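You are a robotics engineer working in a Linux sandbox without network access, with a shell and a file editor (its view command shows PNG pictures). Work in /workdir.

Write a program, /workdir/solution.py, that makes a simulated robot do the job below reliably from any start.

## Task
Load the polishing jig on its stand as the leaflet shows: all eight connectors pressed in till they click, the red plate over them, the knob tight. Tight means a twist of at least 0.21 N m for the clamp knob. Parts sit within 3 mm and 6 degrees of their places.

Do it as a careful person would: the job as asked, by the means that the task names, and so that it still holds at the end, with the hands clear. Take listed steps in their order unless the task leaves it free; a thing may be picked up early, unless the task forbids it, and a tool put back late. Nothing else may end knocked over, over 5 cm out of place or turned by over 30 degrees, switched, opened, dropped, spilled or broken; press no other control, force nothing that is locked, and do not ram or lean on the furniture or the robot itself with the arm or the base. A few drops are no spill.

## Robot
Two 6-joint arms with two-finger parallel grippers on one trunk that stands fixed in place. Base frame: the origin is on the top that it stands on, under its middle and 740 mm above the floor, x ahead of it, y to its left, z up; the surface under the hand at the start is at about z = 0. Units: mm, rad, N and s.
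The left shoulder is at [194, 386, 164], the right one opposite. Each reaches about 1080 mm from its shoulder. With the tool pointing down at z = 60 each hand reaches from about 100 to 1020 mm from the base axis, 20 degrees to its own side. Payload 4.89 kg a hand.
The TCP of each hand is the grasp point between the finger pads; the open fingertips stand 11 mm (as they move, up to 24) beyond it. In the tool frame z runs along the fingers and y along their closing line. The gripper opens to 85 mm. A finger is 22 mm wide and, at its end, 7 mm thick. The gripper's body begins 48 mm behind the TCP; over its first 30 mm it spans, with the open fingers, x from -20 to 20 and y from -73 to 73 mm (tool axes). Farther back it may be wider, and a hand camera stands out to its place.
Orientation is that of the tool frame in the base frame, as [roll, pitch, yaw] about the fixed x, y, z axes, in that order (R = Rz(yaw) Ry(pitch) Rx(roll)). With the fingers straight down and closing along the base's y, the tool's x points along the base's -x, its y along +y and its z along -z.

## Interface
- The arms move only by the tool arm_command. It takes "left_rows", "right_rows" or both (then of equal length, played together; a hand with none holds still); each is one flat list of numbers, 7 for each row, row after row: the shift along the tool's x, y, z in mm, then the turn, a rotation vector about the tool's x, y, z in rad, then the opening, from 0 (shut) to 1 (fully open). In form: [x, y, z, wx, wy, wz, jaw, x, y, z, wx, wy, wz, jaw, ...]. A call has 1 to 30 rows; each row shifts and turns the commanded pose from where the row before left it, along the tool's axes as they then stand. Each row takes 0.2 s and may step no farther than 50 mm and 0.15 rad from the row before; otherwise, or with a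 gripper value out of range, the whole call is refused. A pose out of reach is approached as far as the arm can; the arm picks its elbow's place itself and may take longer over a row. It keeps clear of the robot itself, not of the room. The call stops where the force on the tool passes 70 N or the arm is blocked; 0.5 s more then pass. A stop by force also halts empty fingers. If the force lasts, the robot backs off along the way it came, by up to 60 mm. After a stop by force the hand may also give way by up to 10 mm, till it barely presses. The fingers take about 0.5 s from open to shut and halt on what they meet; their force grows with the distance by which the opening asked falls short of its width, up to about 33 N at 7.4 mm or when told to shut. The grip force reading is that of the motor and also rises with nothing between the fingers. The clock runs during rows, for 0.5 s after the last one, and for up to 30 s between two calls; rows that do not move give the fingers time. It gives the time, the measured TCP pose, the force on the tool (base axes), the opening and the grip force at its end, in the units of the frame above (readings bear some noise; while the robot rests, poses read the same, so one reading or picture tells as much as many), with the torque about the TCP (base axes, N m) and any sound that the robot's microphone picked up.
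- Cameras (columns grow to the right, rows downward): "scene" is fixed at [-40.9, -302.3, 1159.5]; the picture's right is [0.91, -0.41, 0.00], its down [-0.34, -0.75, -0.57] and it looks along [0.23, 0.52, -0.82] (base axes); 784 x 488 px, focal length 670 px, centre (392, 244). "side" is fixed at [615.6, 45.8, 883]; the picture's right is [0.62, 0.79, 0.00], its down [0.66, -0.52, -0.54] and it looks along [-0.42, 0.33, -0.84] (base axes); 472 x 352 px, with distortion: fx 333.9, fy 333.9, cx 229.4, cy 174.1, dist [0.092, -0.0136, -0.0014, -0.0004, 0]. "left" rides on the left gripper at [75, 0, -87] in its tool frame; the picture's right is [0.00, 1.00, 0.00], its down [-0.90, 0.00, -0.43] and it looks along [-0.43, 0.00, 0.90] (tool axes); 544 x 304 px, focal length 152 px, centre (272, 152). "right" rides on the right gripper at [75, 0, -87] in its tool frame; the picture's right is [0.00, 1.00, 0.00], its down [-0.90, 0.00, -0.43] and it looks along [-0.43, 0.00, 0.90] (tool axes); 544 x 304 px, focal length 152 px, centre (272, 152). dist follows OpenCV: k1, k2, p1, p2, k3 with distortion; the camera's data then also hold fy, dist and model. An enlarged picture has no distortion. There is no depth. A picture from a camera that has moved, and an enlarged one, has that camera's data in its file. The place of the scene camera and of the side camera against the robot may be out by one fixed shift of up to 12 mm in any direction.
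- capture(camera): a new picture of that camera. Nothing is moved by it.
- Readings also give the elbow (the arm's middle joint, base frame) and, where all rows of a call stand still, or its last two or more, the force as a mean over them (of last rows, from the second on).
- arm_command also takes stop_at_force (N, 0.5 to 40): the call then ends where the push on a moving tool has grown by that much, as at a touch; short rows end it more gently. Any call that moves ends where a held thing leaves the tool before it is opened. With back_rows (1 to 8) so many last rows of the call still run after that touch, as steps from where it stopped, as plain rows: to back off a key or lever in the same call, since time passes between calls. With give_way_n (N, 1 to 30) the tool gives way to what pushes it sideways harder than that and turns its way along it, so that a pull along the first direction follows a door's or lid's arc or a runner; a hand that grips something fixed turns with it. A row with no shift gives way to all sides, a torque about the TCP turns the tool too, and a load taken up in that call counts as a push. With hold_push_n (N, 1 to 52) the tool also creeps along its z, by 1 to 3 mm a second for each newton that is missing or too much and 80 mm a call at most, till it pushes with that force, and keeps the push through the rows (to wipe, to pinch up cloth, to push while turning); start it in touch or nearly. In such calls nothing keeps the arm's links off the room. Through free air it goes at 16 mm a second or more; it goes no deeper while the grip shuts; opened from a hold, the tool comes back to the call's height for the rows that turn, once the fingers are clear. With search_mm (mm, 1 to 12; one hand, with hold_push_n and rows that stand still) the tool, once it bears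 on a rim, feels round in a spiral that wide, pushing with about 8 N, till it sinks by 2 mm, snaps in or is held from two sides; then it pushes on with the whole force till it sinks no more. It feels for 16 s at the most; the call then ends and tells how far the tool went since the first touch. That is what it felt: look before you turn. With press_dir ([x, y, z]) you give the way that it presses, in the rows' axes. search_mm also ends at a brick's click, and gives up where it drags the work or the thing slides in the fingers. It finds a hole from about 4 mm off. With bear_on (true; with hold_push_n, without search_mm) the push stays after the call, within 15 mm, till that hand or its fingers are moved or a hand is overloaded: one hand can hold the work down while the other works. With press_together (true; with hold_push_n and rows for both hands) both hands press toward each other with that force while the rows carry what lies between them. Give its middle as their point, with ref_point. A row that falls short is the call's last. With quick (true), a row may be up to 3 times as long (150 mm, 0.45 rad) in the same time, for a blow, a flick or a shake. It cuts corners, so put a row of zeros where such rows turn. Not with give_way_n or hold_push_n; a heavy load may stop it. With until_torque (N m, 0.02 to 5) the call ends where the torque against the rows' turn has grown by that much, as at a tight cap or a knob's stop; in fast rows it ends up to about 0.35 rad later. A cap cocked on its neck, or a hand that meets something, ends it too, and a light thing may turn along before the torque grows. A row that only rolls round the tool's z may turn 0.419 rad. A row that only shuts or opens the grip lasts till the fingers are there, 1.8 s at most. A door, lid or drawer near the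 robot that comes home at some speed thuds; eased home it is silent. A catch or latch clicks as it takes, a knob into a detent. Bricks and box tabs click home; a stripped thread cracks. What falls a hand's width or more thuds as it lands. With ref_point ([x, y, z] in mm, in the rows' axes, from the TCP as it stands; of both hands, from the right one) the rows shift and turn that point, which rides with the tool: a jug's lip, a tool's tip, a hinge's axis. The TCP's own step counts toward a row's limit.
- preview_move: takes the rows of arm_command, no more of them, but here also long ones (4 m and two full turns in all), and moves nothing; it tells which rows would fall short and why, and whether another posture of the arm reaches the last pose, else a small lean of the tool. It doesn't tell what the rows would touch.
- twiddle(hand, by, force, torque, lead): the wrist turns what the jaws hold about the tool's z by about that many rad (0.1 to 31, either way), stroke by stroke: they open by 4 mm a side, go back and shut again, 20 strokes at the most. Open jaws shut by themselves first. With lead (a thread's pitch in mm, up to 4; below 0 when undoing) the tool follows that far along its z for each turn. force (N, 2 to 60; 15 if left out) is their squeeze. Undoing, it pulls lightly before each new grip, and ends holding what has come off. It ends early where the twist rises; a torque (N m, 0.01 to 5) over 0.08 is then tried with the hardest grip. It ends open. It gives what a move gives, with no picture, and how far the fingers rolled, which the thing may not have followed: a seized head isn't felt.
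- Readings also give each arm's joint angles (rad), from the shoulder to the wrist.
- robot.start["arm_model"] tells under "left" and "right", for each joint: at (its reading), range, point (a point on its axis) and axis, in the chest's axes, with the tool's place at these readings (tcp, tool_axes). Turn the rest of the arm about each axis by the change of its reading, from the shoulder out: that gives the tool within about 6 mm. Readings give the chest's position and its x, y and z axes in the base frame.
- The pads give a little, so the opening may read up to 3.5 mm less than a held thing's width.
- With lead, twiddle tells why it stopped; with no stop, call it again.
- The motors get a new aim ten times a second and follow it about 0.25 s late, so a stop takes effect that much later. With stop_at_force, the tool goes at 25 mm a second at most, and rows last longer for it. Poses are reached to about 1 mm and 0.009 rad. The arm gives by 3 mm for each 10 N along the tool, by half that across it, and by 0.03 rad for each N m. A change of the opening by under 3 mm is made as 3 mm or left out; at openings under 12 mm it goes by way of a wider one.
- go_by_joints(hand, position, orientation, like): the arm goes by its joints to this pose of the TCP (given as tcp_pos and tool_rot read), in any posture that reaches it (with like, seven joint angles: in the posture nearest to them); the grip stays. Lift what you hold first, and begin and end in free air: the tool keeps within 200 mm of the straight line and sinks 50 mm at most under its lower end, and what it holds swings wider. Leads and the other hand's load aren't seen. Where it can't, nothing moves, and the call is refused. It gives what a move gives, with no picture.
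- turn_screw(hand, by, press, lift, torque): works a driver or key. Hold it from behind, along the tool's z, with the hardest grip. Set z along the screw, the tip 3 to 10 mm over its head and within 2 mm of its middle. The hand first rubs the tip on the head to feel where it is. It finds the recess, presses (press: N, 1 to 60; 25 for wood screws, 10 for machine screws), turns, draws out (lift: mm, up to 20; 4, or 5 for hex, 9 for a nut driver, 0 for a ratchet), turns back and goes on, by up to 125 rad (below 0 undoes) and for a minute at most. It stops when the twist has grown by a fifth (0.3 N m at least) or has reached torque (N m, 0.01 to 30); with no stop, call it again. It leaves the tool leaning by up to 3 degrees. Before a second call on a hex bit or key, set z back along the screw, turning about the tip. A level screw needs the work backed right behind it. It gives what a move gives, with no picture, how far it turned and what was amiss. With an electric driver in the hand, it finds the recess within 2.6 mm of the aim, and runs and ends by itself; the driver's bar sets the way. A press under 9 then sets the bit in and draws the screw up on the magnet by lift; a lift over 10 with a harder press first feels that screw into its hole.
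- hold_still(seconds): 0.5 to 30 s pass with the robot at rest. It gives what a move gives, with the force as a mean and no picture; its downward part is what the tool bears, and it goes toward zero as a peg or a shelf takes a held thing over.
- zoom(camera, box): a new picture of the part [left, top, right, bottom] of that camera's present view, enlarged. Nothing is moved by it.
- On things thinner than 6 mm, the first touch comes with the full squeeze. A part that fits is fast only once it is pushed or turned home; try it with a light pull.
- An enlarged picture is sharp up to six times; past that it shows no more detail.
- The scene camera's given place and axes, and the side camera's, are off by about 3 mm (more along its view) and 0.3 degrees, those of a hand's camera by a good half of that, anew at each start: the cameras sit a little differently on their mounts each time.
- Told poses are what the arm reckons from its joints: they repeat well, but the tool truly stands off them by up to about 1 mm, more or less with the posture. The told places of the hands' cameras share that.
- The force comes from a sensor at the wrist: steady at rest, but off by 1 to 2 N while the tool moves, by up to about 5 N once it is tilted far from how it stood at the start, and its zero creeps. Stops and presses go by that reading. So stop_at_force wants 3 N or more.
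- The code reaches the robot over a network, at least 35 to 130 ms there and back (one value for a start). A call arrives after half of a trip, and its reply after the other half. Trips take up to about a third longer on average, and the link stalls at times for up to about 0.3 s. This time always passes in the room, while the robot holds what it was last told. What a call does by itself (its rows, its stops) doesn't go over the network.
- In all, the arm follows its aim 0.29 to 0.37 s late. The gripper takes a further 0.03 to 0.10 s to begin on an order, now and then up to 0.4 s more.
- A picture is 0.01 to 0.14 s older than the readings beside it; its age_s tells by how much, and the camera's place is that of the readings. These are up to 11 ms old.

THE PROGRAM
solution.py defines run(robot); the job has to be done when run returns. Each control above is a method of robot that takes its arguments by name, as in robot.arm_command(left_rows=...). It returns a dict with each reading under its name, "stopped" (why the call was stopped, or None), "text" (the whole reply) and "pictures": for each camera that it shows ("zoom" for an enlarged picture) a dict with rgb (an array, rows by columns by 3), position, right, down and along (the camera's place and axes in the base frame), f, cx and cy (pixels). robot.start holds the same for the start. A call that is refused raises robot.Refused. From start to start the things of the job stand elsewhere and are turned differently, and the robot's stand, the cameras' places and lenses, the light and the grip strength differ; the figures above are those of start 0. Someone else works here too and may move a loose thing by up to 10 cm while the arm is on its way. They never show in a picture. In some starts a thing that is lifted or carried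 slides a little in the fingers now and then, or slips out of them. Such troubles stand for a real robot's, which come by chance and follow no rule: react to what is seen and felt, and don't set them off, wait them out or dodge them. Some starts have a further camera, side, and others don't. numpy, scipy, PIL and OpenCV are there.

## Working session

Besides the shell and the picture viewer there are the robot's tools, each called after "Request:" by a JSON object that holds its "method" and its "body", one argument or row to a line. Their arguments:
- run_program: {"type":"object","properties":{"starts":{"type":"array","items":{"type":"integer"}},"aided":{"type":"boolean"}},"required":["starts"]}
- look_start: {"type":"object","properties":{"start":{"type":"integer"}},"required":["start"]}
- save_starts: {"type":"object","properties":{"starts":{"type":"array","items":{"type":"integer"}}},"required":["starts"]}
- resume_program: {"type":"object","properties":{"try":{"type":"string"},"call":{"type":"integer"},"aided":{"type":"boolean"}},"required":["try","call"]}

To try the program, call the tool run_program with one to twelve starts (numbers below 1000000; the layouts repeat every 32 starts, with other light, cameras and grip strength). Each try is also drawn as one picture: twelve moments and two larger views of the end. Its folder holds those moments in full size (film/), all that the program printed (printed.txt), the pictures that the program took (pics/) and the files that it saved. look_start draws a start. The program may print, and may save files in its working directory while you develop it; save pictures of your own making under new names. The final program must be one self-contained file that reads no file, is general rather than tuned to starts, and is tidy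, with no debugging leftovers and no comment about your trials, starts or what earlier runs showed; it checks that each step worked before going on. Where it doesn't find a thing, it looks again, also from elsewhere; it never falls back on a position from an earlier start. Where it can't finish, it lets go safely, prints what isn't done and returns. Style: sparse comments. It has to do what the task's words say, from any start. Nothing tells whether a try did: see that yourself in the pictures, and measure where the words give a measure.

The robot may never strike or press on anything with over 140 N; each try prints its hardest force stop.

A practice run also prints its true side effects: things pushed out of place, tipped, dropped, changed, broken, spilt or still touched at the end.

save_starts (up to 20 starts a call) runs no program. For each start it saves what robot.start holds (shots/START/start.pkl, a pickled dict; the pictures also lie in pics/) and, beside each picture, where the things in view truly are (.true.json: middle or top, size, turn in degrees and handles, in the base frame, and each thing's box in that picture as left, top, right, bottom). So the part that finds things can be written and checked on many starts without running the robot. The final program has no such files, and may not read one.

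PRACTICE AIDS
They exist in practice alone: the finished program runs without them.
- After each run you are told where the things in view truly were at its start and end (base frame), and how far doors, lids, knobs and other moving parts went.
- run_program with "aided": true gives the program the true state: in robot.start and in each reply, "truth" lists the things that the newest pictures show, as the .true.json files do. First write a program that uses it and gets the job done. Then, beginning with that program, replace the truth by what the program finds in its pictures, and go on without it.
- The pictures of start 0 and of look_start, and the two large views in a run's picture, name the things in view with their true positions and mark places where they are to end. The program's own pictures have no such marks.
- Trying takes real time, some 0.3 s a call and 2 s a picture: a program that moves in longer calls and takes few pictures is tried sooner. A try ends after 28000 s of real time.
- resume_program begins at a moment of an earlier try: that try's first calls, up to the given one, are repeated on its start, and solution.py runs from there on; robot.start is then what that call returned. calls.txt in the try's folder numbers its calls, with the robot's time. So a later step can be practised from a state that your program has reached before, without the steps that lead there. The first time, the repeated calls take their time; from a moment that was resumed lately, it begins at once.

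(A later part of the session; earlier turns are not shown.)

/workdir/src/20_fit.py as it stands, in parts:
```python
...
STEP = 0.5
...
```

Request:
{"method": "run_program", "body": {
  "starts": [3,9,7,17,28,22,4,0,12,20,26,30],
  "aided": true
}}

```text
start 3: the program ran to its end; ended at 371 s after 453 calls; force stops 0; side effects: none; picture: runs/016_start3/film.png
truly, at the start (base frame, mm): eight-port jig middle [228.0, 702.0, 34.0], turned 64.0 degrees; hold-down plate middle [374.0, 670.0, 11.0], turned -83.0 degrees; clamp knob middle [299.0, 577.0, 10.0], turned 7.0 degrees; unpolished connector middle [317.0, 285.0, 44.0], turned -122.0 degrees; unpolished connector middle [301.0, 260.0, 44.0], turned -122.0 degrees; unpolished connector middle [285.0, 234.0, 44.0], turned -122.0 degrees; unpolished connector middle [269.0, 209.0, 44.0], turned -122.0 degrees; unpolished connector middle [357.0, 259.0, 44.0], turned -122.0 degrees; unpolished connector middle [341.0, 234.0, 44.0], turned -122.0 degrees; unpolished connector middle [325.0, 209.0, 44.0], turned -122.0 degrees; unpolished connector middle [309.0, 183.0, 44.0], turned -122.0 degrees; clamp bar middle [370.0, -75.0, 10.0], turned -89.0 degrees; plug saddle middle [290.0, -75.0, 18.0], turned -92.0 degrees; connector holder middle [313.0, 234.0, 13.0], turned -122.0 degrees; plug saddle middle [205.0, -75.0, 18.0], turned -88.0 degrees; leaflet middle [569.0, -320.0, 133.0], turned -90.0 degrees
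truly, at the end (base frame, mm): eight-port jig middle [250.0, 470.0, 56.0], turned -90.0 degrees; hold-down plate middle [374.0, 670.0, 11.0], turned -83.0 degrees; clamp knob middle [299.0, 577.0, 10.0], turned 7.0 degrees; unpolished connector middle [317.0, 285.0, 44.0], turned -122.0 degrees; unpolished connector middle [301.0, 260.0, 44.0], turned -122.0 degrees; unpolished connector middle [285.0, 234.0, 44.0], turned -122.0 degrees; unpolished connector middle [276.0, 338.0, 28.0], turned 1.0 degrees; unpolished connector middle [357.0, 259.0, 44.0], turned -122.0 degrees; unpolished connector middle [341.0, 234.0, 44.0], turned -122.0 degrees; unpolished connector middle [325.0, 209.0, 44.0], turned -122.0 degrees; unpolished connector middle [210.0, 469.0, 58.0], turned 88.0 degrees; connector holder middle [313.0, 234.0, 13.0], turned -122.0 degrees; fixture base middle [250.0, -320.0, 57.0], turned -90.0 degrees; leaflet middle [569.0, -320.0, 133.0], turned -90.0 degrees; orange field plug middle [352.0, -490.0, 14.0], turned -88.0 degrees; blue field plug middle [232.0, -489.0, 14.0], turned -87.0 degrees
Not done: connector slipped

start 9: the program ran to its end; ended at 340 s after 444 calls; force stops 0; side effects: pj plug7 is still touched; picture: runs/016_start9/film.png
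truly, at the start (base frame, mm): eight-port jig middle [149.0, 631.0, 34.0], turned -149.0 degrees; hold-down plate middle [376.0, 679.0, 11.0], turned -47.0 degrees; clamp knob middle [364.0, 479.0, 10.0], turned -47.0 degrees; unpolished connector middle [205.0, 350.0, 44.0], turned -88.0 degrees; unpolished connector middle [206.0, 320.0, 44.0], turned -88.0 degrees; unpolished connector middle [208.0, 290.0, 44.0], turned -88.0 degrees; unpolished connector middle [209.0, 260.0, 44.0], turned -88.0 degrees; unpolished connector middle [253.0, 352.0, 44.0], turned -88.0 degrees; unpolished connector middle [254.0, 322.0, 44.0], turned -88.0 degrees; unpolished connector middle [256.0, 292.0, 44.0], turned -88.0 degrees; unpolished connector middle [257.0, 262.0, 44.0], turned -88.0 degrees; clamp bar middle [370.0, -75.0, 10.0], turned -89.0 degrees; plug saddle middle [290.0, -75.0, 18.0], turned -92.0 degrees; plug saddle middle [205.0, -75.0, 18.0], turned -88.0 degrees; leaflet middle [569.0, -320.0, 133.0], turned -90.0 degrees; connector holder middle [231.0, 306.0, 13.0], turned -88.0 degrees
truly, at the end (base frame, mm): eight-port jig middle [250.0, 470.0, 56.0], turned 90.0 degrees; hold-down plate middle [376.0, 679.0, 11.0], turned -47.0 degrees; clamp knob middle [364.0, 479.0, 10.0], turned -47.0 degrees; unpolished connector middle [205.0, 350.0, 44.0], turned -88.0 degrees; unpolished connector middle [206.0, 320.0, 44.0], turned -88.0 degrees; unpolished connector middle [208.0, 290.0, 44.0], turned -88.0 degrees; unpolished connector middle [209.0, 260.0, 44.0], turned -88.0 degrees; unpolished connector middle [253.0, 352.0, 44.0], turned -88.0 degrees; unpolished connector middle [254.0, 322.0, 44.0], turned -88.0 degrees; unpolished connector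 middle [209.0, 472.0, 58.0], turned -89.0 degrees; unpolished connector middle [257.0, 262.0, 44.0], turned -88.0 degrees; fixture base middle [250.0, -320.0, 57.0], turned -90.0 degrees; leaflet middle [569.0, -320.0, 133.0], turned -90.0 degrees; orange field plug middle [352.0, -490.0, 14.0], turned -88.0 degrees; blue field plug middle [232.0, -489.0, 14.0], turned -87.0 degrees; plug saddle middle [290.0, -75.0, 18.0], turned -92.0 degrees
Not done: the left arm was held up

start 7: the program ran to its end; ended at 509 s after 439 calls; force stops 0; side effects: none; picture: runs/016_start7/film.png
truly, at the start (base frame, mm): eight-port jig middle [153.0, 672.0, 34.0], turned 146.0 degrees; hold-down plate middle [428.0, 507.0, 11.0], turned 58.0 degrees; clamp knob middle [199.0, 389.0, 10.0], turned -151.0 degrees; unpolished connector middle [207.0, 284.0, 44.0], turned -86.0 degrees; unpolished connector middle [210.0, 254.0, 44.0], turned -86.0 degrees; unpolished connector middle [212.0, 224.0, 44.0], turned -86.0 degrees; unpolished connector middle [214.0, 194.0, 44.0], turned -86.0 degrees; unpolished connector middle [255.0, 287.0, 44.0], turned -86.0 degrees; unpolished connector middle [258.0, 257.0, 44.0], turned -86.0 degrees; unpolished connector middle [260.0, 228.0, 44.0], turned -86.0 degrees; unpolished connector middle [262.0, 198.0, 44.0], turned -86.0 degrees; clamp bar middle [420.0, -125.0, 10.0], turned -89.0 degrees; plug saddle middle [340.0, -125.0, 18.0], turned -92.0 degrees; plug saddle middle [255.0, -125.0, 18.0], turned -88.0 degrees
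truly, at the end (base frame, mm): eight-port jig middle [301.0, 420.0, 56.0], turned 90.0 degrees; hold-down plate middle [300.0, 419.0, 91.0], turned 50.0 degrees; clamp knob middle [199.0, 389.0, 10.0], turned -151.0 degrees; unpolished connector middle [330.0, 393.0, 58.0], turned 90.0 degrees; unpolished connector middle [341.0, 421.0, 58.0], turned 90.0 degrees; unpolished connector middle [301.0, 460.0, 58.0], turned 90.0 degrees; unpolished connector middle [273.0, 391.0, 58.0], turned -90.0 degrees; unpolished connector middle [329.0, 448.0, 58.0], turned -90.0 degrees; unpolished connector middle [302.0, 380.0, 58.0], turned 90.0 degrees; unpolished connector middle [261.0, 419.0, 58.0], turned 90.0 degrees; unpolished connector middle [272.0, 448.0, 58.0], turned -90.0 degrees; connector holder middle [235.0, 241.0, 13.0], turned -86.0 degrees; fixture base middle [300.0, -370.0, 57.0], turned -90.0 degrees; leaflet middle [624.0, 431.0, 133.0], turned -91.0 degrees; plug saddle middle [340.0, -125.0, 18.0], turned -92.0 degrees; plug saddle middle [255.0, -125.0, 18.0], turned -88.0 degrees
Not done: the plate isn't in its place

start 17: the program ran to its end; ended at 161 s after 165 calls; force stops 0; side effects: pj jig is still touched; picture: runs/016_start17/film.png
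truly, at the start (base frame, mm): eight-port jig middle [12.0, -264.0, 34.0], turned 131.0 degrees; hold-down plate middle [97.0, 151.0, 11.0], turned -48.0 degrees; clamp knob middle [398.0, -409.0, 10.0], turned -77.0 degrees; unpolished connector middle [367.0, -253.0, 44.0], turned -45.0 degrees; unpolished connector middle [388.0, -275.0, 44.0], turned -45.0 degrees; unpolished connector middle [409.0, -296.0, 44.0], turned -45.0 degrees; unpolished connector middle [430.0, -317.0, 44.0], turned -45.0 degrees; unpolished connector middle [401.0, -219.0, 44.0], turned -45.0 degrees; unpolished connector middle [422.0, -241.0, 44.0], turned -45.0 degrees; unpolished connector middle [443.0, -262.0, 44.0], turned -45.0 degrees; unpolished connector middle [464.0, -283.0, 44.0], turned -45.0 degrees; leaflet middle [448.0, -25.0, 133.0], turned -43.0 degrees; plug saddle middle [552.0, -615.0, 18.0], turned -43.0 degrees; connector holder middle [415.0, -268.0, 13.0], turned -45.0 degrees; plug saddle middle [612.0, -555.0, 18.0], turned -47.0 degrees; leaflet middle [570.0, 344.0, 133.0], turned 135.0 degrees
truly, at the end (base frame, mm): eight-port jig middle [200.0, -197.0, 63.0], turned 140.0 degrees; hold-down plate middle [97.0, 151.0, 11.0], turned -48.0 degrees; clamp knob middle [398.0, -409.0, 10.0], turned -77.0 degrees; unpolished connector middle [367.0, -253.0, 44.0], turned -45.0 degrees; unpolished connector middle [388.0, -275.0, 44.0], turned -45.0 degrees; unpolished connector middle [409.0, -296.0, 44.0], turned -45.0 degrees; unpolished connector middle [430.0, -317.0, 44.0], turned -45.0 degrees; unpolished connector middle [401.0, -219.0, 44.0], turned -45.0 degrees; unpolished connector middle [422.0, -241.0, 44.0], turned -45.0 degrees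; unpolished connector middle [443.0, -262.0, 44.0], turned -45.0 degrees; unpolished connector middle [464.0, -283.0, 44.0], turned -45.0 degrees; connector holder middle [415.0, -268.0, 13.0], turned -45.0 degrees; leaflet middle [448.0, -25.0, 133.0], turned -43.0 degrees; leaflet middle [570.0, 344.0, 133.0], turned 135.0 degrees
Not done: it doesn't go into its place

start 28: the program ran to its end; ended at 909 s after 698 calls; force stops 0; side effects: none; picture: runs/016_start28/film.png
truly, at the start (base frame, mm): eight-port jig middle [100.0, 625.0, 34.0], turned 144.0 degrees; hold-down plate middle [244.0, 794.0, 11.0], turned -6.0 degrees; clamp knob middle [418.0, 476.0, 10.0], turned 62.0 degrees; unpolished connector middle [188.0, 424.0, 44.0], turned -71.0 degrees; unpolished connector middle [198.0, 396.0, 44.0], turned -71.0 degrees; unpolished connector middle [208.0, 368.0, 44.0], turned -71.0 degrees; unpolished connector middle [218.0, 339.0, 44.0], turned -71.0 degrees; unpolished connector middle [234.0, 440.0, 44.0], turned -71.0 degrees; unpolished connector middle [243.0, 412.0, 44.0], turned -71.0 degrees; unpolished connector middle [253.0, 383.0, 44.0], turned -71.0 degrees; unpolished connector middle [263.0, 355.0, 44.0], turned -71.0 degrees; clamp bar middle [370.0, 25.0, 10.0], turned -89.0 degrees; plug saddle middle [290.0, 25.0, 18.0], turned -92.0 degrees; leaflet middle [569.0, -220.0, 133.0], turned -90.0 degrees; plug saddle middle [205.0, 25.0, 18.0], turned -88.0 degrees; fixture base middle [250.0, -220.0, 57.0], turned -90.0 degrees
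truly, at the end (base frame, mm): eight-port jig middle [250.0, 570.0, 56.0], turned 90.0 degrees; hold-down plate middle [250.0, 570.0, 67.0], turned 1.0 degrees; clamp knob middle [250.0, 570.0, 88.0], turned 125.0 degrees; unpolished connector middle [250.0, 610.0, 58.0], turned -90.0 degrees; unpolished connector middle [279.0, 599.0, 58.0], turned 90.0 degrees; unpolished connector middle [279.0, 542.0, 58.0], turned -90.0 degrees; unpolished connector middle [222.0, 598.0, 58.0], turned 90.0 degrees; unpolished connector middle [290.0, 570.0, 59.0], turned 91.0 degrees; unpolished connector middle [210.0, 570.0, 58.0], turned 90.0 degrees; connector holder middle [226.0, 390.0, 13.0], turned -71.0 degrees; leaflet middle [564.0, 621.0, 133.0], turned -87.0 degrees; clamp bar middle [370.0, 25.0, 10.0], turned -89.0 degrees; leaflet middle [569.0, -220.0, 133.0], turned -90.0 degrees; plug saddle middle [290.0, 25.0, 18.0], turned -92.0 degrees; plug saddle middle [205.0, 25.0, 18.0], turned -88.0 degrees

start 22: the program ran to its end; ended at 1147 s after 1410 calls; force stops 0; side effects: pj plug7 is still touched; picture: runs/016_start22/film.png
truly, at the start (base frame, mm): eight-port jig middle [117.0, 663.0, 34.0], turned -135.0 degrees; hold-down plate middle [310.0, 632.0, 11.0], turned -65.0 degrees; clamp knob middle [394.0, 342.0, 10.0], turned 161.0 degrees; unpolished connector middle [262.0, 286.0, 44.0], turned -88.0 degrees; unpolished connector middle [263.0, 256.0, 44.0], turned -88.0 degrees; unpolished connector middle [264.0, 226.0, 44.0], turned -88.0 degrees; unpolished connector middle [265.0, 196.0, 44.0], turned -88.0 degrees; unpolished connector middle [310.0, 287.0, 44.0], turned -88.0 degrees; unpolished connector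 middle [311.0, 257.0, 44.0], turned -88.0 degrees; unpolished connector middle [312.0, 227.0, 44.0], turned -88.0 degrees; unpolished connector middle [313.0, 197.0, 44.0], turned -88.0 degrees; clamp bar middle [370.0, -75.0, 10.0], turned -89.0 degrees; plug saddle middle [290.0, -75.0, 18.0], turned -92.0 degrees; connector holder middle [288.0, 241.0, 13.0], turned -88.0 degrees; plug saddle middle [205.0, -75.0, 18.0], turned -88.0 degrees; leaflet middle [569.0, -320.0, 133.0], turned -90.0 degrees
truly, at the end (base frame, mm): eight-port jig middle [251.0, 471.0, 56.0], turned 90.0 degrees; hold-down plate middle [310.0, 632.0, 11.0], turned -65.0 degrees; clamp knob middle [394.0, 342.0, 10.0], turned 161.0 degrees; unpolished connector middle [262.0, 286.0, 44.0], turned -88.0 degrees; unpolished connector middle [279.0, 499.0, 58.0], turned -89.0 degrees; unpolished connector middle [291.0, 471.0, 58.0], turned 90.0 degrees; unpolished connector middle [251.0, 511.0, 58.0], turned -90.0 degrees; unpolished connector middle [251.0, 431.0, 58.0], turned 90.0 degrees; unpolished connector middle [222.0, 499.0, 57.0], turned 90.0 degrees; unpolished connector middle [207.0, 477.0, 57.0], turned 89.0 degrees; unpolished connector middle [279.0, 442.0, 58.0], turned 90.0 degrees; fixture base middle [250.0, -320.0, 57.0], turned -90.0 degrees; leaflet middle [569.0, -320.0, 133.0], turned -90.0 degrees; orange field plug middle [352.0, -490.0, 14.0], turned -88.0 degrees; plug saddle middle [290.0, -75.0, 18.0], turned -92.0 degrees; blue field plug middle [232.0, -489.0, 14.0], turned -87.0 degrees
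Not done: neither arm can bring a connector to a free port

start 4: the program ran to its end; ended at 550 s after 511 calls; force stops 0; side effects: none; picture: runs/016_start4/film.png
truly, at the start (base frame, mm): eight-port jig middle [83.0, -99.0, 34.0], turned -125.0 degrees; hold-down plate middle [76.0, 109.0, 11.0], turned 130.0 degrees; clamp knob middle [296.0, -160.0, 10.0], turned 68.0 degrees; unpolished connector middle [207.0, -345.0, 44.0], turned -65.0 degrees; unpolished connector middle [219.0, -373.0, 44.0], turned -65.0 degrees; unpolished connector middle [232.0, -400.0, 44.0], turned -65.0 degrees; unpolished connector middle [244.0, -427.0, 44.0], turned -65.0 degrees; unpolished connector middle [250.0, -325.0, 44.0], turned -65.0 degrees; unpolished connector middle [263.0, -353.0, 44.0], turned -65.0 degrees; unpolished connector middle [275.0, -380.0, 44.0], turned -65.0 degrees; unpolished connector middle [288.0, -407.0, 44.0], turned -65.0 degrees; leaflet middle [418.0, -30.0, 133.0], turned -47.0 degrees; leaflet middle [570.0, 344.0, 133.0], turned 135.0 degrees
truly, at the end (base frame, mm): eight-port jig middle [198.0, -198.0, 56.0], turned 135.0 degrees; hold-down plate middle [199.0, -197.0, 97.0], turned 97.0 degrees; clamp knob middle [296.0, -160.0, 10.0], turned 68.0 degrees; unpolished connector middle [238.0, -197.0, 59.0], turned -43.0 degrees; unpolished connector middle [198.0, -157.0, 58.0], turned 135.0 degrees; unpolished connector middle [158.0, -198.0, 58.0], turned -45.0 degrees; unpolished connector middle [170.0, -169.0, 59.0], turned -45.0 degrees; unpolished connector middle [227.0, -226.0, 58.0], turned -45.0 degrees; unpolished connector middle [198.0, -238.0, 58.0], turned -45.0 degrees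; unpolished connector middle [226.0, -169.0, 58.0], turned 136.0 degrees; unpolished connector middle [170.0, -226.0, 59.0], turned -45.0 degrees; connector holder middle [247.0, -376.0, 13.0], turned -65.0 degrees; leaflet middle [418.0, -30.0, 133.0], turned -47.0 degrees; leaflet middle [570.0, 344.0, 133.0], turned 135.0 degrees
Not done: the plate isn't in its place

start 0: the program ran to its end; ended at 496 s after 402 calls; force stops 0; side effects: none; picture: runs/016_start0/film.png
truly, at the start (base frame, mm): eight-port jig middle [283.0, 603.0, 34.0], turned -42.0 degrees; hold-down plate middle [423.0, 372.0, 11.0], turned -179.0 degrees; clamp knob middle [434.0, 262.0, 10.0], turned -81.0 degrees; unpolished connector middle [132.0, 268.0, 44.0], turned -70.0 degrees; unpolished connector middle [142.0, 240.0, 44.0], turned -70.0 degrees; unpolished connector middle [153.0, 212.0, 44.0], turned -70.0 degrees; unpolished connector middle [163.0, 184.0, 44.0], turned -70.0 degrees; unpolished connector middle [177.0, 285.0, 44.0], turned -70.0 degrees; unpolished connector middle [187.0, 256.0, 44.0], turned -70.0 degrees; unpolished connector middle [198.0, 228.0, 44.0], turned -70.0 degrees; unpolished connector middle [208.0, 200.0, 44.0], turned -70.0 degrees; leaflet middle [613.0, 309.0, 133.0], turned -89.0 degrees; clamp bar middle [420.0, -225.0, 10.0], turned -89.0 degrees; plug saddle middle [340.0, -225.0, 18.0], turned -92.0 degrees; connector holder middle [170.0, 234.0, 13.0], turned -70.0 degrees; plug saddle middle [255.0, -225.0, 18.0], turned -88.0 degrees
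truly, at the end (base frame, mm): eight-port jig middle [300.0, 320.0, 56.0], turned -90.0 degrees; hold-down plate middle [300.0, 320.0, 97.0], turned 173.0 degrees; clamp knob middle [434.0, 262.0, 10.0], turned -81.0 degrees; unpolished connector middle [328.0, 292.0, 58.0], turned 90.0 degrees; unpolished connector middle [272.0, 292.0, 58.0], turned -89.0 degrees; unpolished connector middle [300.0, 360.0, 58.0], turned 90.0 degrees; unpolished connector middle [260.0, 320.0, 58.0], turned -90.0 degrees; unpolished connector middle [300.0, 280.0, 58.0], turned -90.0 degrees; unpolished connector middle [328.0, 349.0, 58.0], turned -90.0 degrees; unpolished connector middle [272.0, 348.0, 58.0], turned 90.0 degrees; unpolished connector middle [340.0, 320.0, 58.0], turned -90.0 degrees; connector holder middle [170.0, 234.0, 13.0], turned -70.0 degrees; leaflet middle [613.0, 309.0, 133.0], turned -89.0 degrees; plug saddle middle [340.0, -225.0, 18.0], turned -92.0 degrees; plug saddle middle [255.0, -225.0, 18.0], turned -88.0 degrees; clamp bar middle [420.0, -225.0, 10.0], turned -89.0 degrees
Not done: the plate isn't in its place

start 12: the program ran to its end; ended at 532 s after 429 calls; force stops 1, the hardest at 70 N; side effects: pj plug2 is still touched; picture: runs/016_start12/film.png
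truly, at the start (base frame, mm): eight-port jig middle [168.0, 638.0, 34.0], turned 67.0 degrees; hold-down plate middle [343.0, 596.0, 11.0], turned -79.0 degrees; clamp knob middle [298.0, 268.0, 10.0], turned 160.0 degrees; unpolished connector middle [172.0, 310.0, 44.0], turned -112.0 degrees; unpolished connector middle [161.0, 282.0, 44.0], turned -112.0 degrees; unpolished connector middle [149.0, 255.0, 44.0], turned -112.0 degrees; unpolished connector middle [138.0, 227.0, 44.0], turned -112.0 degrees; unpolished connector middle [216.0, 292.0, 44.0], turned -112.0 degrees; unpolished connector middle [205.0, 264.0, 44.0], turned -112.0 degrees; unpolished connector middle [194.0, 237.0, 44.0], turned -112.0 degrees; unpolished connector middle [183.0, 209.0, 44.0], turned -112.0 degrees; plug saddle middle [340.0, -125.0, 18.0], turned -92.0 degrees; clamp bar middle [420.0, -125.0, 10.0], turned -89.0 degrees; plug saddle middle [255.0, -125.0, 18.0], turned -88.0 degrees; connector holder middle [177.0, 259.0, 13.0], turned -112.0 degrees
truly, at the end (base frame, mm): eight-port jig middle [300.0, 421.0, 56.0], turned 90.0 degrees; hold-down plate middle [343.0, 596.0, 11.0], turned -79.0 degrees; clamp knob middle [298.0, 268.0, 10.0], turned 160.0 degrees; unpolished connector middle [329.0, 449.0, 59.0], turned -89.0 degrees; unpolished connector middle [329.0, 392.0, 58.0], turned -90.0 degrees; unpolished connector middle [341.0, 421.0, 58.0], turned -90.0 degrees; unpolished connector middle [301.0, 381.0, 58.0], turned -90.0 degrees; unpolished connector middle [260.0, 421.0, 58.0], turned -90.0 degrees; unpolished connector middle [301.0, 461.0, 58.0], turned 89.0 degrees; unpolished connector middle [272.0, 449.0, 58.0], turned 90.0 degrees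; unpolished connector middle [272.0, 392.0, 58.0], turned 90.0 degrees; connector holder middle [177.0, 259.0, 13.0], turned -112.0 degrees; leaflet middle [610.0, 463.0, 133.0], turned -88.0 degrees; fixture base middle [300.0, -370.0, 57.0], turned -90.0 degrees; plug saddle middle [340.0, -125.0, 18.0], turned -92.0 degrees; plug saddle middle [255.0, -125.0, 18.0], turned -88.0 degrees
Not done: a connector doesn't click

start 20: the program ran to its end; ended at 1161 s after 1026 calls; force stops 0; side effects: none; picture: runs/016_start20/film.png
truly, at the start (base frame, mm): eight-port jig middle [158.0, 697.0, 34.0], turned 84.0 degrees; hold-down plate middle [410.0, 665.0, 11.0], turned -48.0 degrees; clamp knob middle [260.0, 547.0, 10.0], turned 22.0 degrees; unpolished connector middle [163.0, 340.0, 44.0], turned -100.0 degrees; unpolished connector middle [158.0, 310.0, 44.0], turned -100.0 degrees; unpolished connector middle [153.0, 281.0, 44.0], turned -100.0 degrees; unpolished connector middle [148.0, 251.0, 44.0], turned -100.0 degrees; unpolished connector middle [211.0, 331.0, 44.0], turned -100.0 degrees; unpolished connector middle [206.0, 302.0, 44.0], turned -100.0 degrees; unpolished connector middle [200.0, 272.0, 44.0], turned -100.0 degrees; unpolished connector middle [195.0, 243.0, 44.0], turned -100.0 degrees; clamp bar middle [420.0, -125.0, 10.0], turned -89.0 degrees; plug saddle middle [340.0, -125.0, 18.0], turned -92.0 degrees; plug saddle middle [255.0, -125.0, 18.0], turned -88.0 degrees; leaflet middle [619.0, -370.0, 133.0], turned -90.0 degrees
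truly, at the end (base frame, mm): eight-port jig middle [301.0, 419.0, 56.0], turned 90.0 degrees; hold-down plate middle [301.0, 419.0, 66.0], turned -91.0 degrees; clamp knob middle [301.0, 419.0, 87.0], turned -100.0 degrees; unpolished connector middle [329.0, 391.0, 58.0], turned -90.0 degrees; unpolished connector middle [341.0, 419.0, 58.0], turned -91.0 degrees; unpolished connector middle [301.0, 380.0, 58.0], turned -90.0 degrees; unpolished connector middle [272.0, 448.0, 58.0], turned 90.0 degrees; unpolished connector middle [301.0, 459.0, 58.0], turned -90.0 degrees; unpolished connector middle [329.0, 448.0, 58.0], turned -90.0 degrees; unpolished connector middle [272.0, 391.0, 58.0], turned -90.0 degrees; unpolished connector middle [261.0, 419.0, 59.0], turned -90.0 degrees; connector holder middle [179.0, 291.0, 13.0], turned -100.0 degrees; leaflet middle [609.0, 441.0, 133.0], turned -91.0 degrees; fixture base middle [300.0, -370.0, 57.0], turned -90.0 degrees; plug saddle middle [340.0, -125.0, 18.0], turned -92.0 degrees; plug saddle middle [255.0, -125.0, 18.0], turned -88.0 degrees

start 26: the program ran to its end; ended at 881 s after 1321 calls; force stops 0; side effects: none; picture: runs/016_start26/film.png
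truly, at the start (base frame, mm): eight-port jig middle [260.0, 726.0, 34.0], turned 11.0 degrees; hold-down plate middle [372.0, 538.0, 11.0], turned -89.0 degrees; clamp knob middle [243.0, 574.0, 10.0], turned -2.0 degrees; unpolished connector middle [298.0, 347.0, 44.0], turned -130.0 degrees; unpolished connector middle [279.0, 324.0, 44.0], turned -130.0 degrees; unpolished connector middle [260.0, 301.0, 44.0], turned -130.0 degrees; unpolished connector middle [241.0, 278.0, 44.0], turned -130.0 degrees; unpolished connector middle [335.0, 317.0, 44.0], turned -130.0 degrees; unpolished connector middle [316.0, 294.0, 44.0], turned -130.0 degrees; unpolished connector middle [297.0, 271.0, 44.0], turned -130.0 degrees; unpolished connector middle [278.0, 247.0, 44.0], turned -130.0 degrees; clamp bar middle [370.0, -75.0, 10.0], turned -89.0 degrees; plug saddle middle [290.0, -75.0, 18.0], turned -92.0 degrees; plug saddle middle [205.0, -75.0, 18.0], turned -88.0 degrees; connector holder middle [288.0, 297.0, 13.0], turned -130.0 degrees
truly, at the end (base frame, mm): eight-port jig middle [251.0, 471.0, 56.0], turned 90.0 degrees; hold-down plate middle [372.0, 538.0, 11.0], turned -89.0 degrees; clamp knob middle [243.0, 574.0, 10.0], turned -2.0 degrees; unpolished connector middle [298.0, 347.0, 44.0], turned -130.0 degrees; unpolished connector middle [279.0, 324.0, 44.0], turned -130.0 degrees; unpolished connector middle [260.0, 301.0, 44.0], turned -130.0 degrees; unpolished connector middle [241.0, 278.0, 44.0], turned -130.0 degrees; unpolished connector middle [222.0, 499.0, 58.0], turned 90.0 degrees; unpolished connector middle [251.0, 511.0, 58.0], turned 90.0 degrees; unpolished connector middle [251.0, 431.0, 58.0], turned 90.0 degrees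; unpolished connector middle [212.0, 469.0, 57.0], turned -92.0 degrees; connector holder middle [288.0, 297.0, 13.0], turned -130.0 degrees; fixture base middle [250.0, -320.0, 57.0], turned -90.0 degrees; leaflet middle [569.0, -320.0, 133.0], turned -90.0 degrees; orange field plug middle [352.0, -490.0, 14.0], turned -88.0 degrees; leaflet middle [575.0, 451.0, 133.0], turned -90.0 degrees
Not done: the holder has moved

start 30: the program ran to its end; ended at 975 s after 732 calls; force stops 0; side effects: none; picture: runs/016_start30/film.png
truly, at the start (base frame, mm): eight-port jig middle [358.0, 670.0, 34.0], turned -169.0 degrees; hold-down plate middle [434.0, 369.0, 11.0], turned -178.0 degrees; clamp knob middle [409.0, 250.0, 10.0], turned -108.0 degrees; unpolished connector middle [167.0, 230.0, 44.0], turned -57.0 degrees; unpolished connector middle [183.0, 204.0, 44.0], turned -57.0 degrees; unpolished connector middle [200.0, 179.0, 44.0], turned -57.0 degrees; unpolished connector middle [216.0, 154.0, 44.0], turned -57.0 degrees; unpolished connector middle [208.0, 256.0, 44.0], turned -57.0 degrees; unpolished connector middle [224.0, 230.0, 44.0], turned -57.0 degrees; unpolished connector middle [240.0, 205.0, 44.0], turned -57.0 degrees; unpolished connector middle [256.0, 180.0, 44.0], turned -57.0 degrees; leaflet middle [619.0, 420.0, 133.0], turned -90.0 degrees; clamp bar middle [420.0, -125.0, 10.0], turned -89.0 degrees; plug saddle middle [340.0, -125.0, 18.0], turned -92.0 degrees; plug saddle middle [255.0, -125.0, 18.0], turned -88.0 degrees; connector holder middle [212.0, 205.0, 13.0], turned -57.0 degrees
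truly, at the end (base frame, mm): eight-port jig middle [301.0, 420.0, 56.0], turned 90.0 degrees; hold-down plate middle [300.0, 420.0, 67.0], turned -136.0 degrees; clamp knob middle [301.0, 420.0, 88.0], turned -59.0 degrees; unpolished connector middle [329.0, 391.0, 58.0], turned 90.0 degrees; unpolished connector middle [300.0, 460.0, 58.0], turned 90.0 degrees; unpolished connector middle [272.0, 448.0, 58.0], turned -90.0 degrees; unpolished connector middle [272.0, 391.0, 58.0], turned -90.0 degrees; unpolished connector middle [341.0, 420.0, 58.0], turned 90.0 degrees; unpolished connector middle [329.0, 448.0, 58.0], turned -90.0 degrees; unpolished connector middle [261.0, 419.0, 58.0], turned 90.0 degrees; unpolished connector middle [301.0, 380.0, 58.0], turned 90.0 degrees; connector holder middle [212.0, 205.0, 13.0], turned -57.0 degrees; leaflet middle [619.0, 420.0, 133.0], turned -90.0 degrees; fixture base middle [300.0, -370.0, 57.0], turned -90.0 degrees; plug saddle middle [340.0, -125.0, 18.0], turned -92.0 degrees; plug saddle middle [255.0, -125.0, 18.0], turned -88.0 degrees
```

```bash
cd /workdir && cat > tools/lg <<'E'
#!/bin/bash
# lg RUN: the log without readings and routine lines
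grep -v '^\. ' /workdir/runs/$1*/log.txt | grep -v "FOUND\|preview\|out of reach\|STEP\|{'heard': 'snap'}\|twist\|undo" | cut -c1-${2:-150}
E
chmod +x tools/lg; for s in 3 9 17; do echo == $s; tools/lg 016_start$s/../016_start$s/ 2>/dev/null | head -0; grep -v '^\. ' runs/016_start$s/log.txt | grep -v "FOUND\|preview\|out of reach\|STEP\|{'heard': 'snap'}" | cut -c1-200 | tail -32; done
```

```text
== 3
! 329.8 l [111.1 715.6 320.0] f [-0.20 -0.40 -0.20] tq [0.06 -0.01 0.02] w 13.9 {'hardest press of base, trunk or arm so f': '102 N', 'stops so far': 1}
! 330.8 l [111.1 715.6 320.0] f [-0.18 -0.25 -0.18] tq [0.02 -0.01 0.01] w 13.9 {'hardest press of base, trunk or arm so f': '102 N', 'stops so far': 1}
! 332.1 l [111.1 715.6 320.1] f [-0.10 -0.20 0.00] tq [0.02 0.00 0.02] w 13.9 {'hardest press of base, trunk or arm so f': '102 N', 'stops so far': 1}
! 333.1 l [111.1 715.6 320.1] f [-0.15 -0.21 -0.19] tq [0.04 -0.02 0.01] w 13.9 {'hardest press of base, trunk or arm so f': '102 N', 'stops so far': 1}
! 334.5 l [111.1 715.6 320.1] f [-0.10 -0.20 -0.30] tq [0.04 -0.01 0.01] w 13.9 {'hardest press of base, trunk or arm so f': '102 N', 'stops so far': 1}
! 335.4 l [111.1 715.6 320.1] f [-0.22 -0.24 -0.16] tq [0.01 -0.02 0.02] w 13.9 {'hardest press of base, trunk or arm so f': '102 N', 'stops so far': 1}
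! 336.8 l [111.1 715.6 320.1] f [-0.10 -0.10 -0.20] tq [0.02 0.01 0.02] w 13.9 {'hardest press of base, trunk or arm so f': '102 N', 'stops so far': 1}
PLAN left 0 1 -> 0 1 lean -0.1 cost 0.09 0.22
! 342.7 l [266.7 210.9 145.1] f [-0.10 0.00 -0.50] tq [0.02 -0.01 0.00] w 13.9 {'hardest press of base, trunk or arm so f': '102 N', 'stops so far': 1}
! 343.6 l [267.7 210.9 147.0] f [-0.40 -0.20 -0.30] tq [0.03 -0.05 0.00] w 13.9 {'hardest press of base, trunk or arm so f': '102 N', 'stops so far': 1}
! 344.7 l [267.7 210.9 147.0] f [-0.35 -0.17 -0.36] tq [0.04 -0.04 0.00] w 13.9 {'hardest press of base, trunk or arm so f': '102 N', 'stops so far': 1}
  match holder 23 [313.1 234.0 0.8 y57.5 t0.0] sc 0.74 n 503
! 346.5 l [267.7 210.9 146.9] f [-0.47 -0.11 -0.35] tq [0.03 -0.06 0.00] w 16.8 {'hardest press of base, trunk or arm so f': '102 N', 'stops so far': 1}
! 347.4 l [267.7 210.9 146.9] f [-0.50 -0.20 -0.40] tq [0.05 -0.06 0.00] w 16.8 {'hardest press of base, trunk or arm so f': '102 N', 'stops so far': 1}
! 351.7 l [267.7 210.6 62.2] f [-0.50 -0.10 -0.40] tq [0.01 -0.05 0.02] w 16.8 {'hardest press of base, trunk or arm so f': '102 N', 'stops so far': 1}
! 352.6 l [267.7 210.7 57.9] f [-0.30 0.10 -0.40] tq [0.00 -0.03 0.02] w 16.8 {'hardest press of base, trunk or arm so f': '102 N', 'stops so far': 1}
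! 353.7 l [267.7 210.7 57.8] f [-0.36 0.01 -0.34] tq [0.01 -0.02 0.02] w 9.3 {'hardest press of base, trunk or arm so f': '102 N', 'stops so far': 1}
! 354.8 l [267.7 210.7 57.8] f [-0.36 0.03 -0.37] tq [-0.02 -0.03 0.02] w 9.3 {'hardest press of base, trunk or arm so f': '102 N', 'stops so far': 1}
  gripped 9.3 [2.3 0.0 41.0 y90.0 t5.6]
! 356.3 l [267.7 210.7 70.0] f [-0.40 -0.30 -1.30] tq [0.05 -0.06 -0.01] w 9.3 {'hardest press of base, trunk or arm so f': '102 N', 'stops so far': 1}
! 357.8 l [266.5 210.2 147.9] f [-0.50 -0.30 -0.80] tq [0.04 -0.05 0.00] w 9.3 {'hardest press of base, trunk or arm so f': '102 N', 'stops so far': 1}
! 358.9 l [266.6 210.1 147.8] f [-0.42 -0.28 -0.70] tq [0.03 -0.06 -0.01] w 9.3 {'hardest press of base, trunk or arm so f': '102 N', 'stops so far': 1}
  in hand connector 24 [0.53 0.21 -0.20 1.25 1.16 -0.13] 0.56 68 true [0.52 0.53 0.37] yaw -0 tilt 2
! 364.0 l [275.6 352.4 147.9] f [-1.00 -0.40 0.00] tq [0.05 -0.13 -0.01] w 0.0 {'stopped': 'row 22 (left hand): the held thing left the tool; the commanded pose is now the measured one', 'heard': 'thu
SETBACK load_connector it slipped out of the fingers
! 365.3 l [275.4 352.4 200.4] f [-0.20 -0.10 -0.70] tq [0.02 -0.02 -0.03] w 0.0 {'hardest press of base, trunk or arm so f': '102 N', 'stops so far': 1}
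! 366.8 l [275.4 352.4 200.3] f [-0.39 -0.15 -0.65] tq [0.00 -0.04 -0.03] w 85.3 {'hardest press of base, trunk or arm so f': '102 N', 'stops so far': 1}
! 367.8 l [275.4 352.4 200.3] f [-0.38 -0.17 -0.64] tq [0.06 -0.02 -0.03] w 85.3 {'hardest press of base, trunk or arm so f': '102 N', 'stops so far': 1}
! 369.4 l [275.4 352.2 299.9] f [-0.50 -0.50 -0.60] tq [0.07 -0.05 -0.03] w 85.3 {'hardest press of base, trunk or arm so f': '102 N', 'stops so far': 1}
! 370.4 l [275.4 352.2 300.2] f [-0.49 -0.24 -0.71] tq [0.02 -0.04 -0.02] w 85.3 {'hardest press of base, trunk or arm so f': '102 N', 'stops so far': 1}
TRUTH [('-port jig', [250.0, 470.0, 56.0], -90.0, 0), ('own plate', [374.0, 670.0, 11.0], -83.0, 0), ('lamp knob', [299.0, 577.0, 10.0], 7.0, 0), ('connector', [317.0, 285.0, 44.0], -122.0, 0), ('conn
REAL 404.0
== 9
! 304.1 l [111.0 715.5 319.8] f [0.00 0.70 0.30] tq [-0.10 0.00 0.01] w 13.9 {'hardest press of base, trunk or arm so f': '79 N', 'stops so far': 7}
! 305.6 l [111.0 715.5 319.8] f [-0.30 0.60 0.40] tq [-0.09 -0.05 0.01] w 13.9 {'hardest press of base, trunk or arm so f': '79 N', 'stops so far': 7}
! 306.6 l [111.0 716.0 320.5] f [-0.20 0.80 0.50] tq [-0.11 -0.03 0.01] w 13.9 {'hardest press of base, trunk or arm so f': '79 N', 'stops so far': 7}
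! 308.1 l [111.1 715.4 320.0] f [-0.20 0.50 -0.10] tq [-0.07 -0.02 0.00] w 13.9 {'hardest press of base, trunk or arm so f': '79 N', 'stops so far': 7}
! 309.1 l [111.1 715.4 320.0] f [-0.18 0.64 0.11] tq [-0.07 -0.02 0.00] w 13.9 {'hardest press of base, trunk or arm so f': '79 N', 'stops so far': 7}
! 310.6 l [110.9 715.9 319.8] f [-0.40 0.50 0.00] tq [-0.08 -0.05 0.00] w 13.9 {'hardest press of base, trunk or arm so f': '79 N', 'stops so far': 7}
! 311.6 l [110.9 715.9 319.8] f [0.00 0.60 0.10] tq [-0.09 0.00 0.01] w 13.9 {'hardest press of base, trunk or arm so f': '79 N', 'stops so far': 7}
! 313.1 l [110.8 716.1 320.3] f [-0.10 0.80 0.40] tq [-0.12 0.01 0.00] w 13.9 {'hardest press of base, trunk or arm so f': '79 N', 'stops so far': 7}
! 314.2 l [110.8 716.1 320.3] f [0.07 0.72 0.26] tq [-0.07 0.04 0.00] w 13.9 {'hardest press of base, trunk or arm so f': '79 N', 'stops so far': 7}
! 315.6 l [111.3 715.5 319.7] f [0.00 0.90 0.00] tq [-0.12 0.02 0.00] w 13.9 {'hardest press of base, trunk or arm so f': '79 N', 'stops so far': 7}
! 316.7 l [111.3 715.5 319.8] f [0.00 0.90 -0.30] tq [-0.12 0.01 0.00] w 13.9 {'hardest press of base, trunk or arm so f': '79 N', 'stops so far': 7}
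! 318.2 l [110.5 715.4 320.0] f [0.00 0.80 0.00] tq [-0.12 0.00 0.01] w 13.9 {'hardest press of base, trunk or arm so f': '79 N', 'stops so far': 7}
! 319.2 l [110.5 715.4 320.0] f [-0.15 0.91 -0.12] tq [-0.11 -0.03 0.01] w 13.9 {'hardest press of base, trunk or arm so f': '79 N', 'stops so far': 7}
! 320.6 l [110.5 716.0 320.9] f [-0.10 1.10 -0.20] tq [-0.15 0.00 0.01] w 13.9 {'hardest press of base, trunk or arm so f': '79 N', 'stops so far': 7}
! 321.7 l [110.5 716.0 320.9] f [-0.14 0.94 -0.05] tq [-0.14 0.01 0.00] w 13.9 {'hardest press of base, trunk or arm so f': '79 N', 'stops so far': 7}
! 323.1 l [110.7 715.4 319.4] f [-0.30 1.10 0.30] tq [-0.16 -0.03 0.01] w 13.9 {'hardest press of base, trunk or arm so f': '79 N', 'stops so far': 7}
! 324.2 l [110.7 716.1 320.0] f [0.00 0.40 0.00] tq [-0.06 0.01 0.01] w 13.9 {'hardest press of base, trunk or arm so f': '79 N', 'stops so far': 7}
! 325.6 l [110.7 716.1 320.0] f [0.10 0.50 0.10] tq [-0.06 0.02 0.00] w 13.9 {'hardest press of base, trunk or arm so f': '79 N', 'stops so far': 7}
! 327.3 l [111.0 715.7 319.6] f [0.10 0.60 -0.06] tq [-0.07 0.02 0.01] w 13.9 {'hardest press of base, trunk or arm so f': '79 N', 'stops so far': 7}
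! 328.8 l [111.2 716.0 319.5] f [0.10 0.80 -0.20] tq [-0.11 0.02 0.00] w 13.9 {'hardest press of base, trunk or arm so f': '79 N', 'stops so far': 7}
! 329.8 l [111.4 715.7 320.0] f [0.30 0.80 -0.20] tq [-0.13 0.05 0.01] w 13.9 {'hardest press of base, trunk or arm so f': '79 N', 'stops so far': 7}
! 331.3 l [111.0 716.1 321.1] f [0.30 0.60 -0.20] tq [-0.08 0.06 0.00] w 13.9 {'hardest press of base, trunk or arm so f': '79 N', 'stops so far': 7}
! 332.3 l [111.0 716.2 321.0] f [0.41 0.70 -0.07] tq [-0.08 0.09 0.00] w 13.9 {'hardest press of base, trunk or arm so f': '79 N', 'stops so far': 7}
! 333.8 l [110.6 715.1 319.1] f [-0.30 0.40 0.60] tq [-0.05 -0.03 0.01] w 13.9 {'hardest press of base, trunk or arm so f': '79 N', 'stops so far': 7}
! 334.9 l [110.6 715.6 319.6] f [-0.20 0.50 0.10] tq [-0.07 -0.01 0.01] w 13.9 {'hardest press of base, trunk or arm so f': '79 N', 'stops so far': 7}
! 336.3 l [110.6 715.6 319.6] f [-0.30 0.50 0.20] tq [-0.07 -0.02 0.00] w 13.9 {'hardest press of base, trunk or arm so f': '79 N', 'stops so far': 7}
PLAN left 6 1 -> 0 3 lean 0.2 cost 0.14 0.2
! 338.1 l [120.1 693.6 320.2] f [-0.60 1.00 0.40] tq [-0.12 -0.07 0.00] w 13.9 {'stopped': 'row 4 (left hand): the arm was blocked (upper arm on something outside); the commanded pose is now the measu
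! 339.3 l [110.2 715.7 320.0] f [-0.40 0.60 0.50] tq [-0.08 -0.05 0.01] w 13.9 {'hardest press of base, trunk or arm so f': '79 N', 'stops so far': 8}
SETBACK load_connector the left arm was held up
! 340.2 l [110.2 715.7 320.0] f [-0.32 0.51 0.79] tq [-0.09 -0.04 0.01] w 13.9 {'hardest press of base, trunk or arm so f': '79 N', 'stops so far': 8}
REAL 392.52
== 17
CAL right 0.92 [1.31 1.08 0.16]
  match stand 2 [199.3 -198.3 0.6 y135.1 t0.0] sc 1.00 n 166
  match jig 4 [12.7 -263.0 0.5 y131.0 t0.0] sc 0.99 n 350
PLAN right None 22 -> None 22 lean -0.3 cost 0.2 0.18
  match stand 5 [198.0 -197.2 -0.1 y135.1 t0.0] sc 0.99 n 146
  match jig 6 [11.0 -264.0 1.1 y131.0 t0.0] sc 0.96 n 407
  gripped 17.6 [7.6 0.0 42.4 y-31.2 t17.2]
  in hand jig 7 [-1.02 -0.14 0.58 0.62 0.85 1.83] 0.15 283 true [-3.73 0.11 3.57] yaw 8 tilt 24
  in hand jig 8 [-0.18 -1.00 0.46 1.48 2.42 1.42] 0.19 284 true [-3.78 -0.47 4.69] yaw 8 tilt 24
  pressed 0.0 0.0 left [-0.75 2.05 7.97] []
  pressed 0.9 0.0 left [-0.15 1.75 6.37] []
  pressed 0.45 0.78 left [-0.35 1.65 7.17] []
  pressed -0.45 0.78 left [-0.45 1.65 7.47] []
  pressed -0.9 0.0 left [-0.85 0.65 7.97] []
  pressed -0.45 -0.78 left [-1.15 0.05 8.17] []
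  pressed 0.45 -0.78 left [-0.05 0.55 6.27] []
  pressed 1.72 0.53 left [0.95 1.65 6.57] []
  pressed 1.08 1.44 left [0.45 2.35 7.27] []
  pressed 0.03 1.8 left [0.25 2.35 7.87] []
  pressed -1.04 1.47 left [-0.45 1.85 7.97] []
  pressed -1.7 0.58 left [-1.45 0.55 8.97] []
  pressed -1.72 -0.53 left [-1.65 -0.25 9.07] []
  pressed -1.08 -1.44 left [-1.45 -1.15 8.77] []
  pressed -0.03 -1.8 left [-0.25 -2.25 8.77] []
  pressed 1.04 -1.47 left [1.25 -1.65 8.97] []
  pressed 1.7 -0.58 left [2.55 -0.55 8.57] []
REAL 197.52
```

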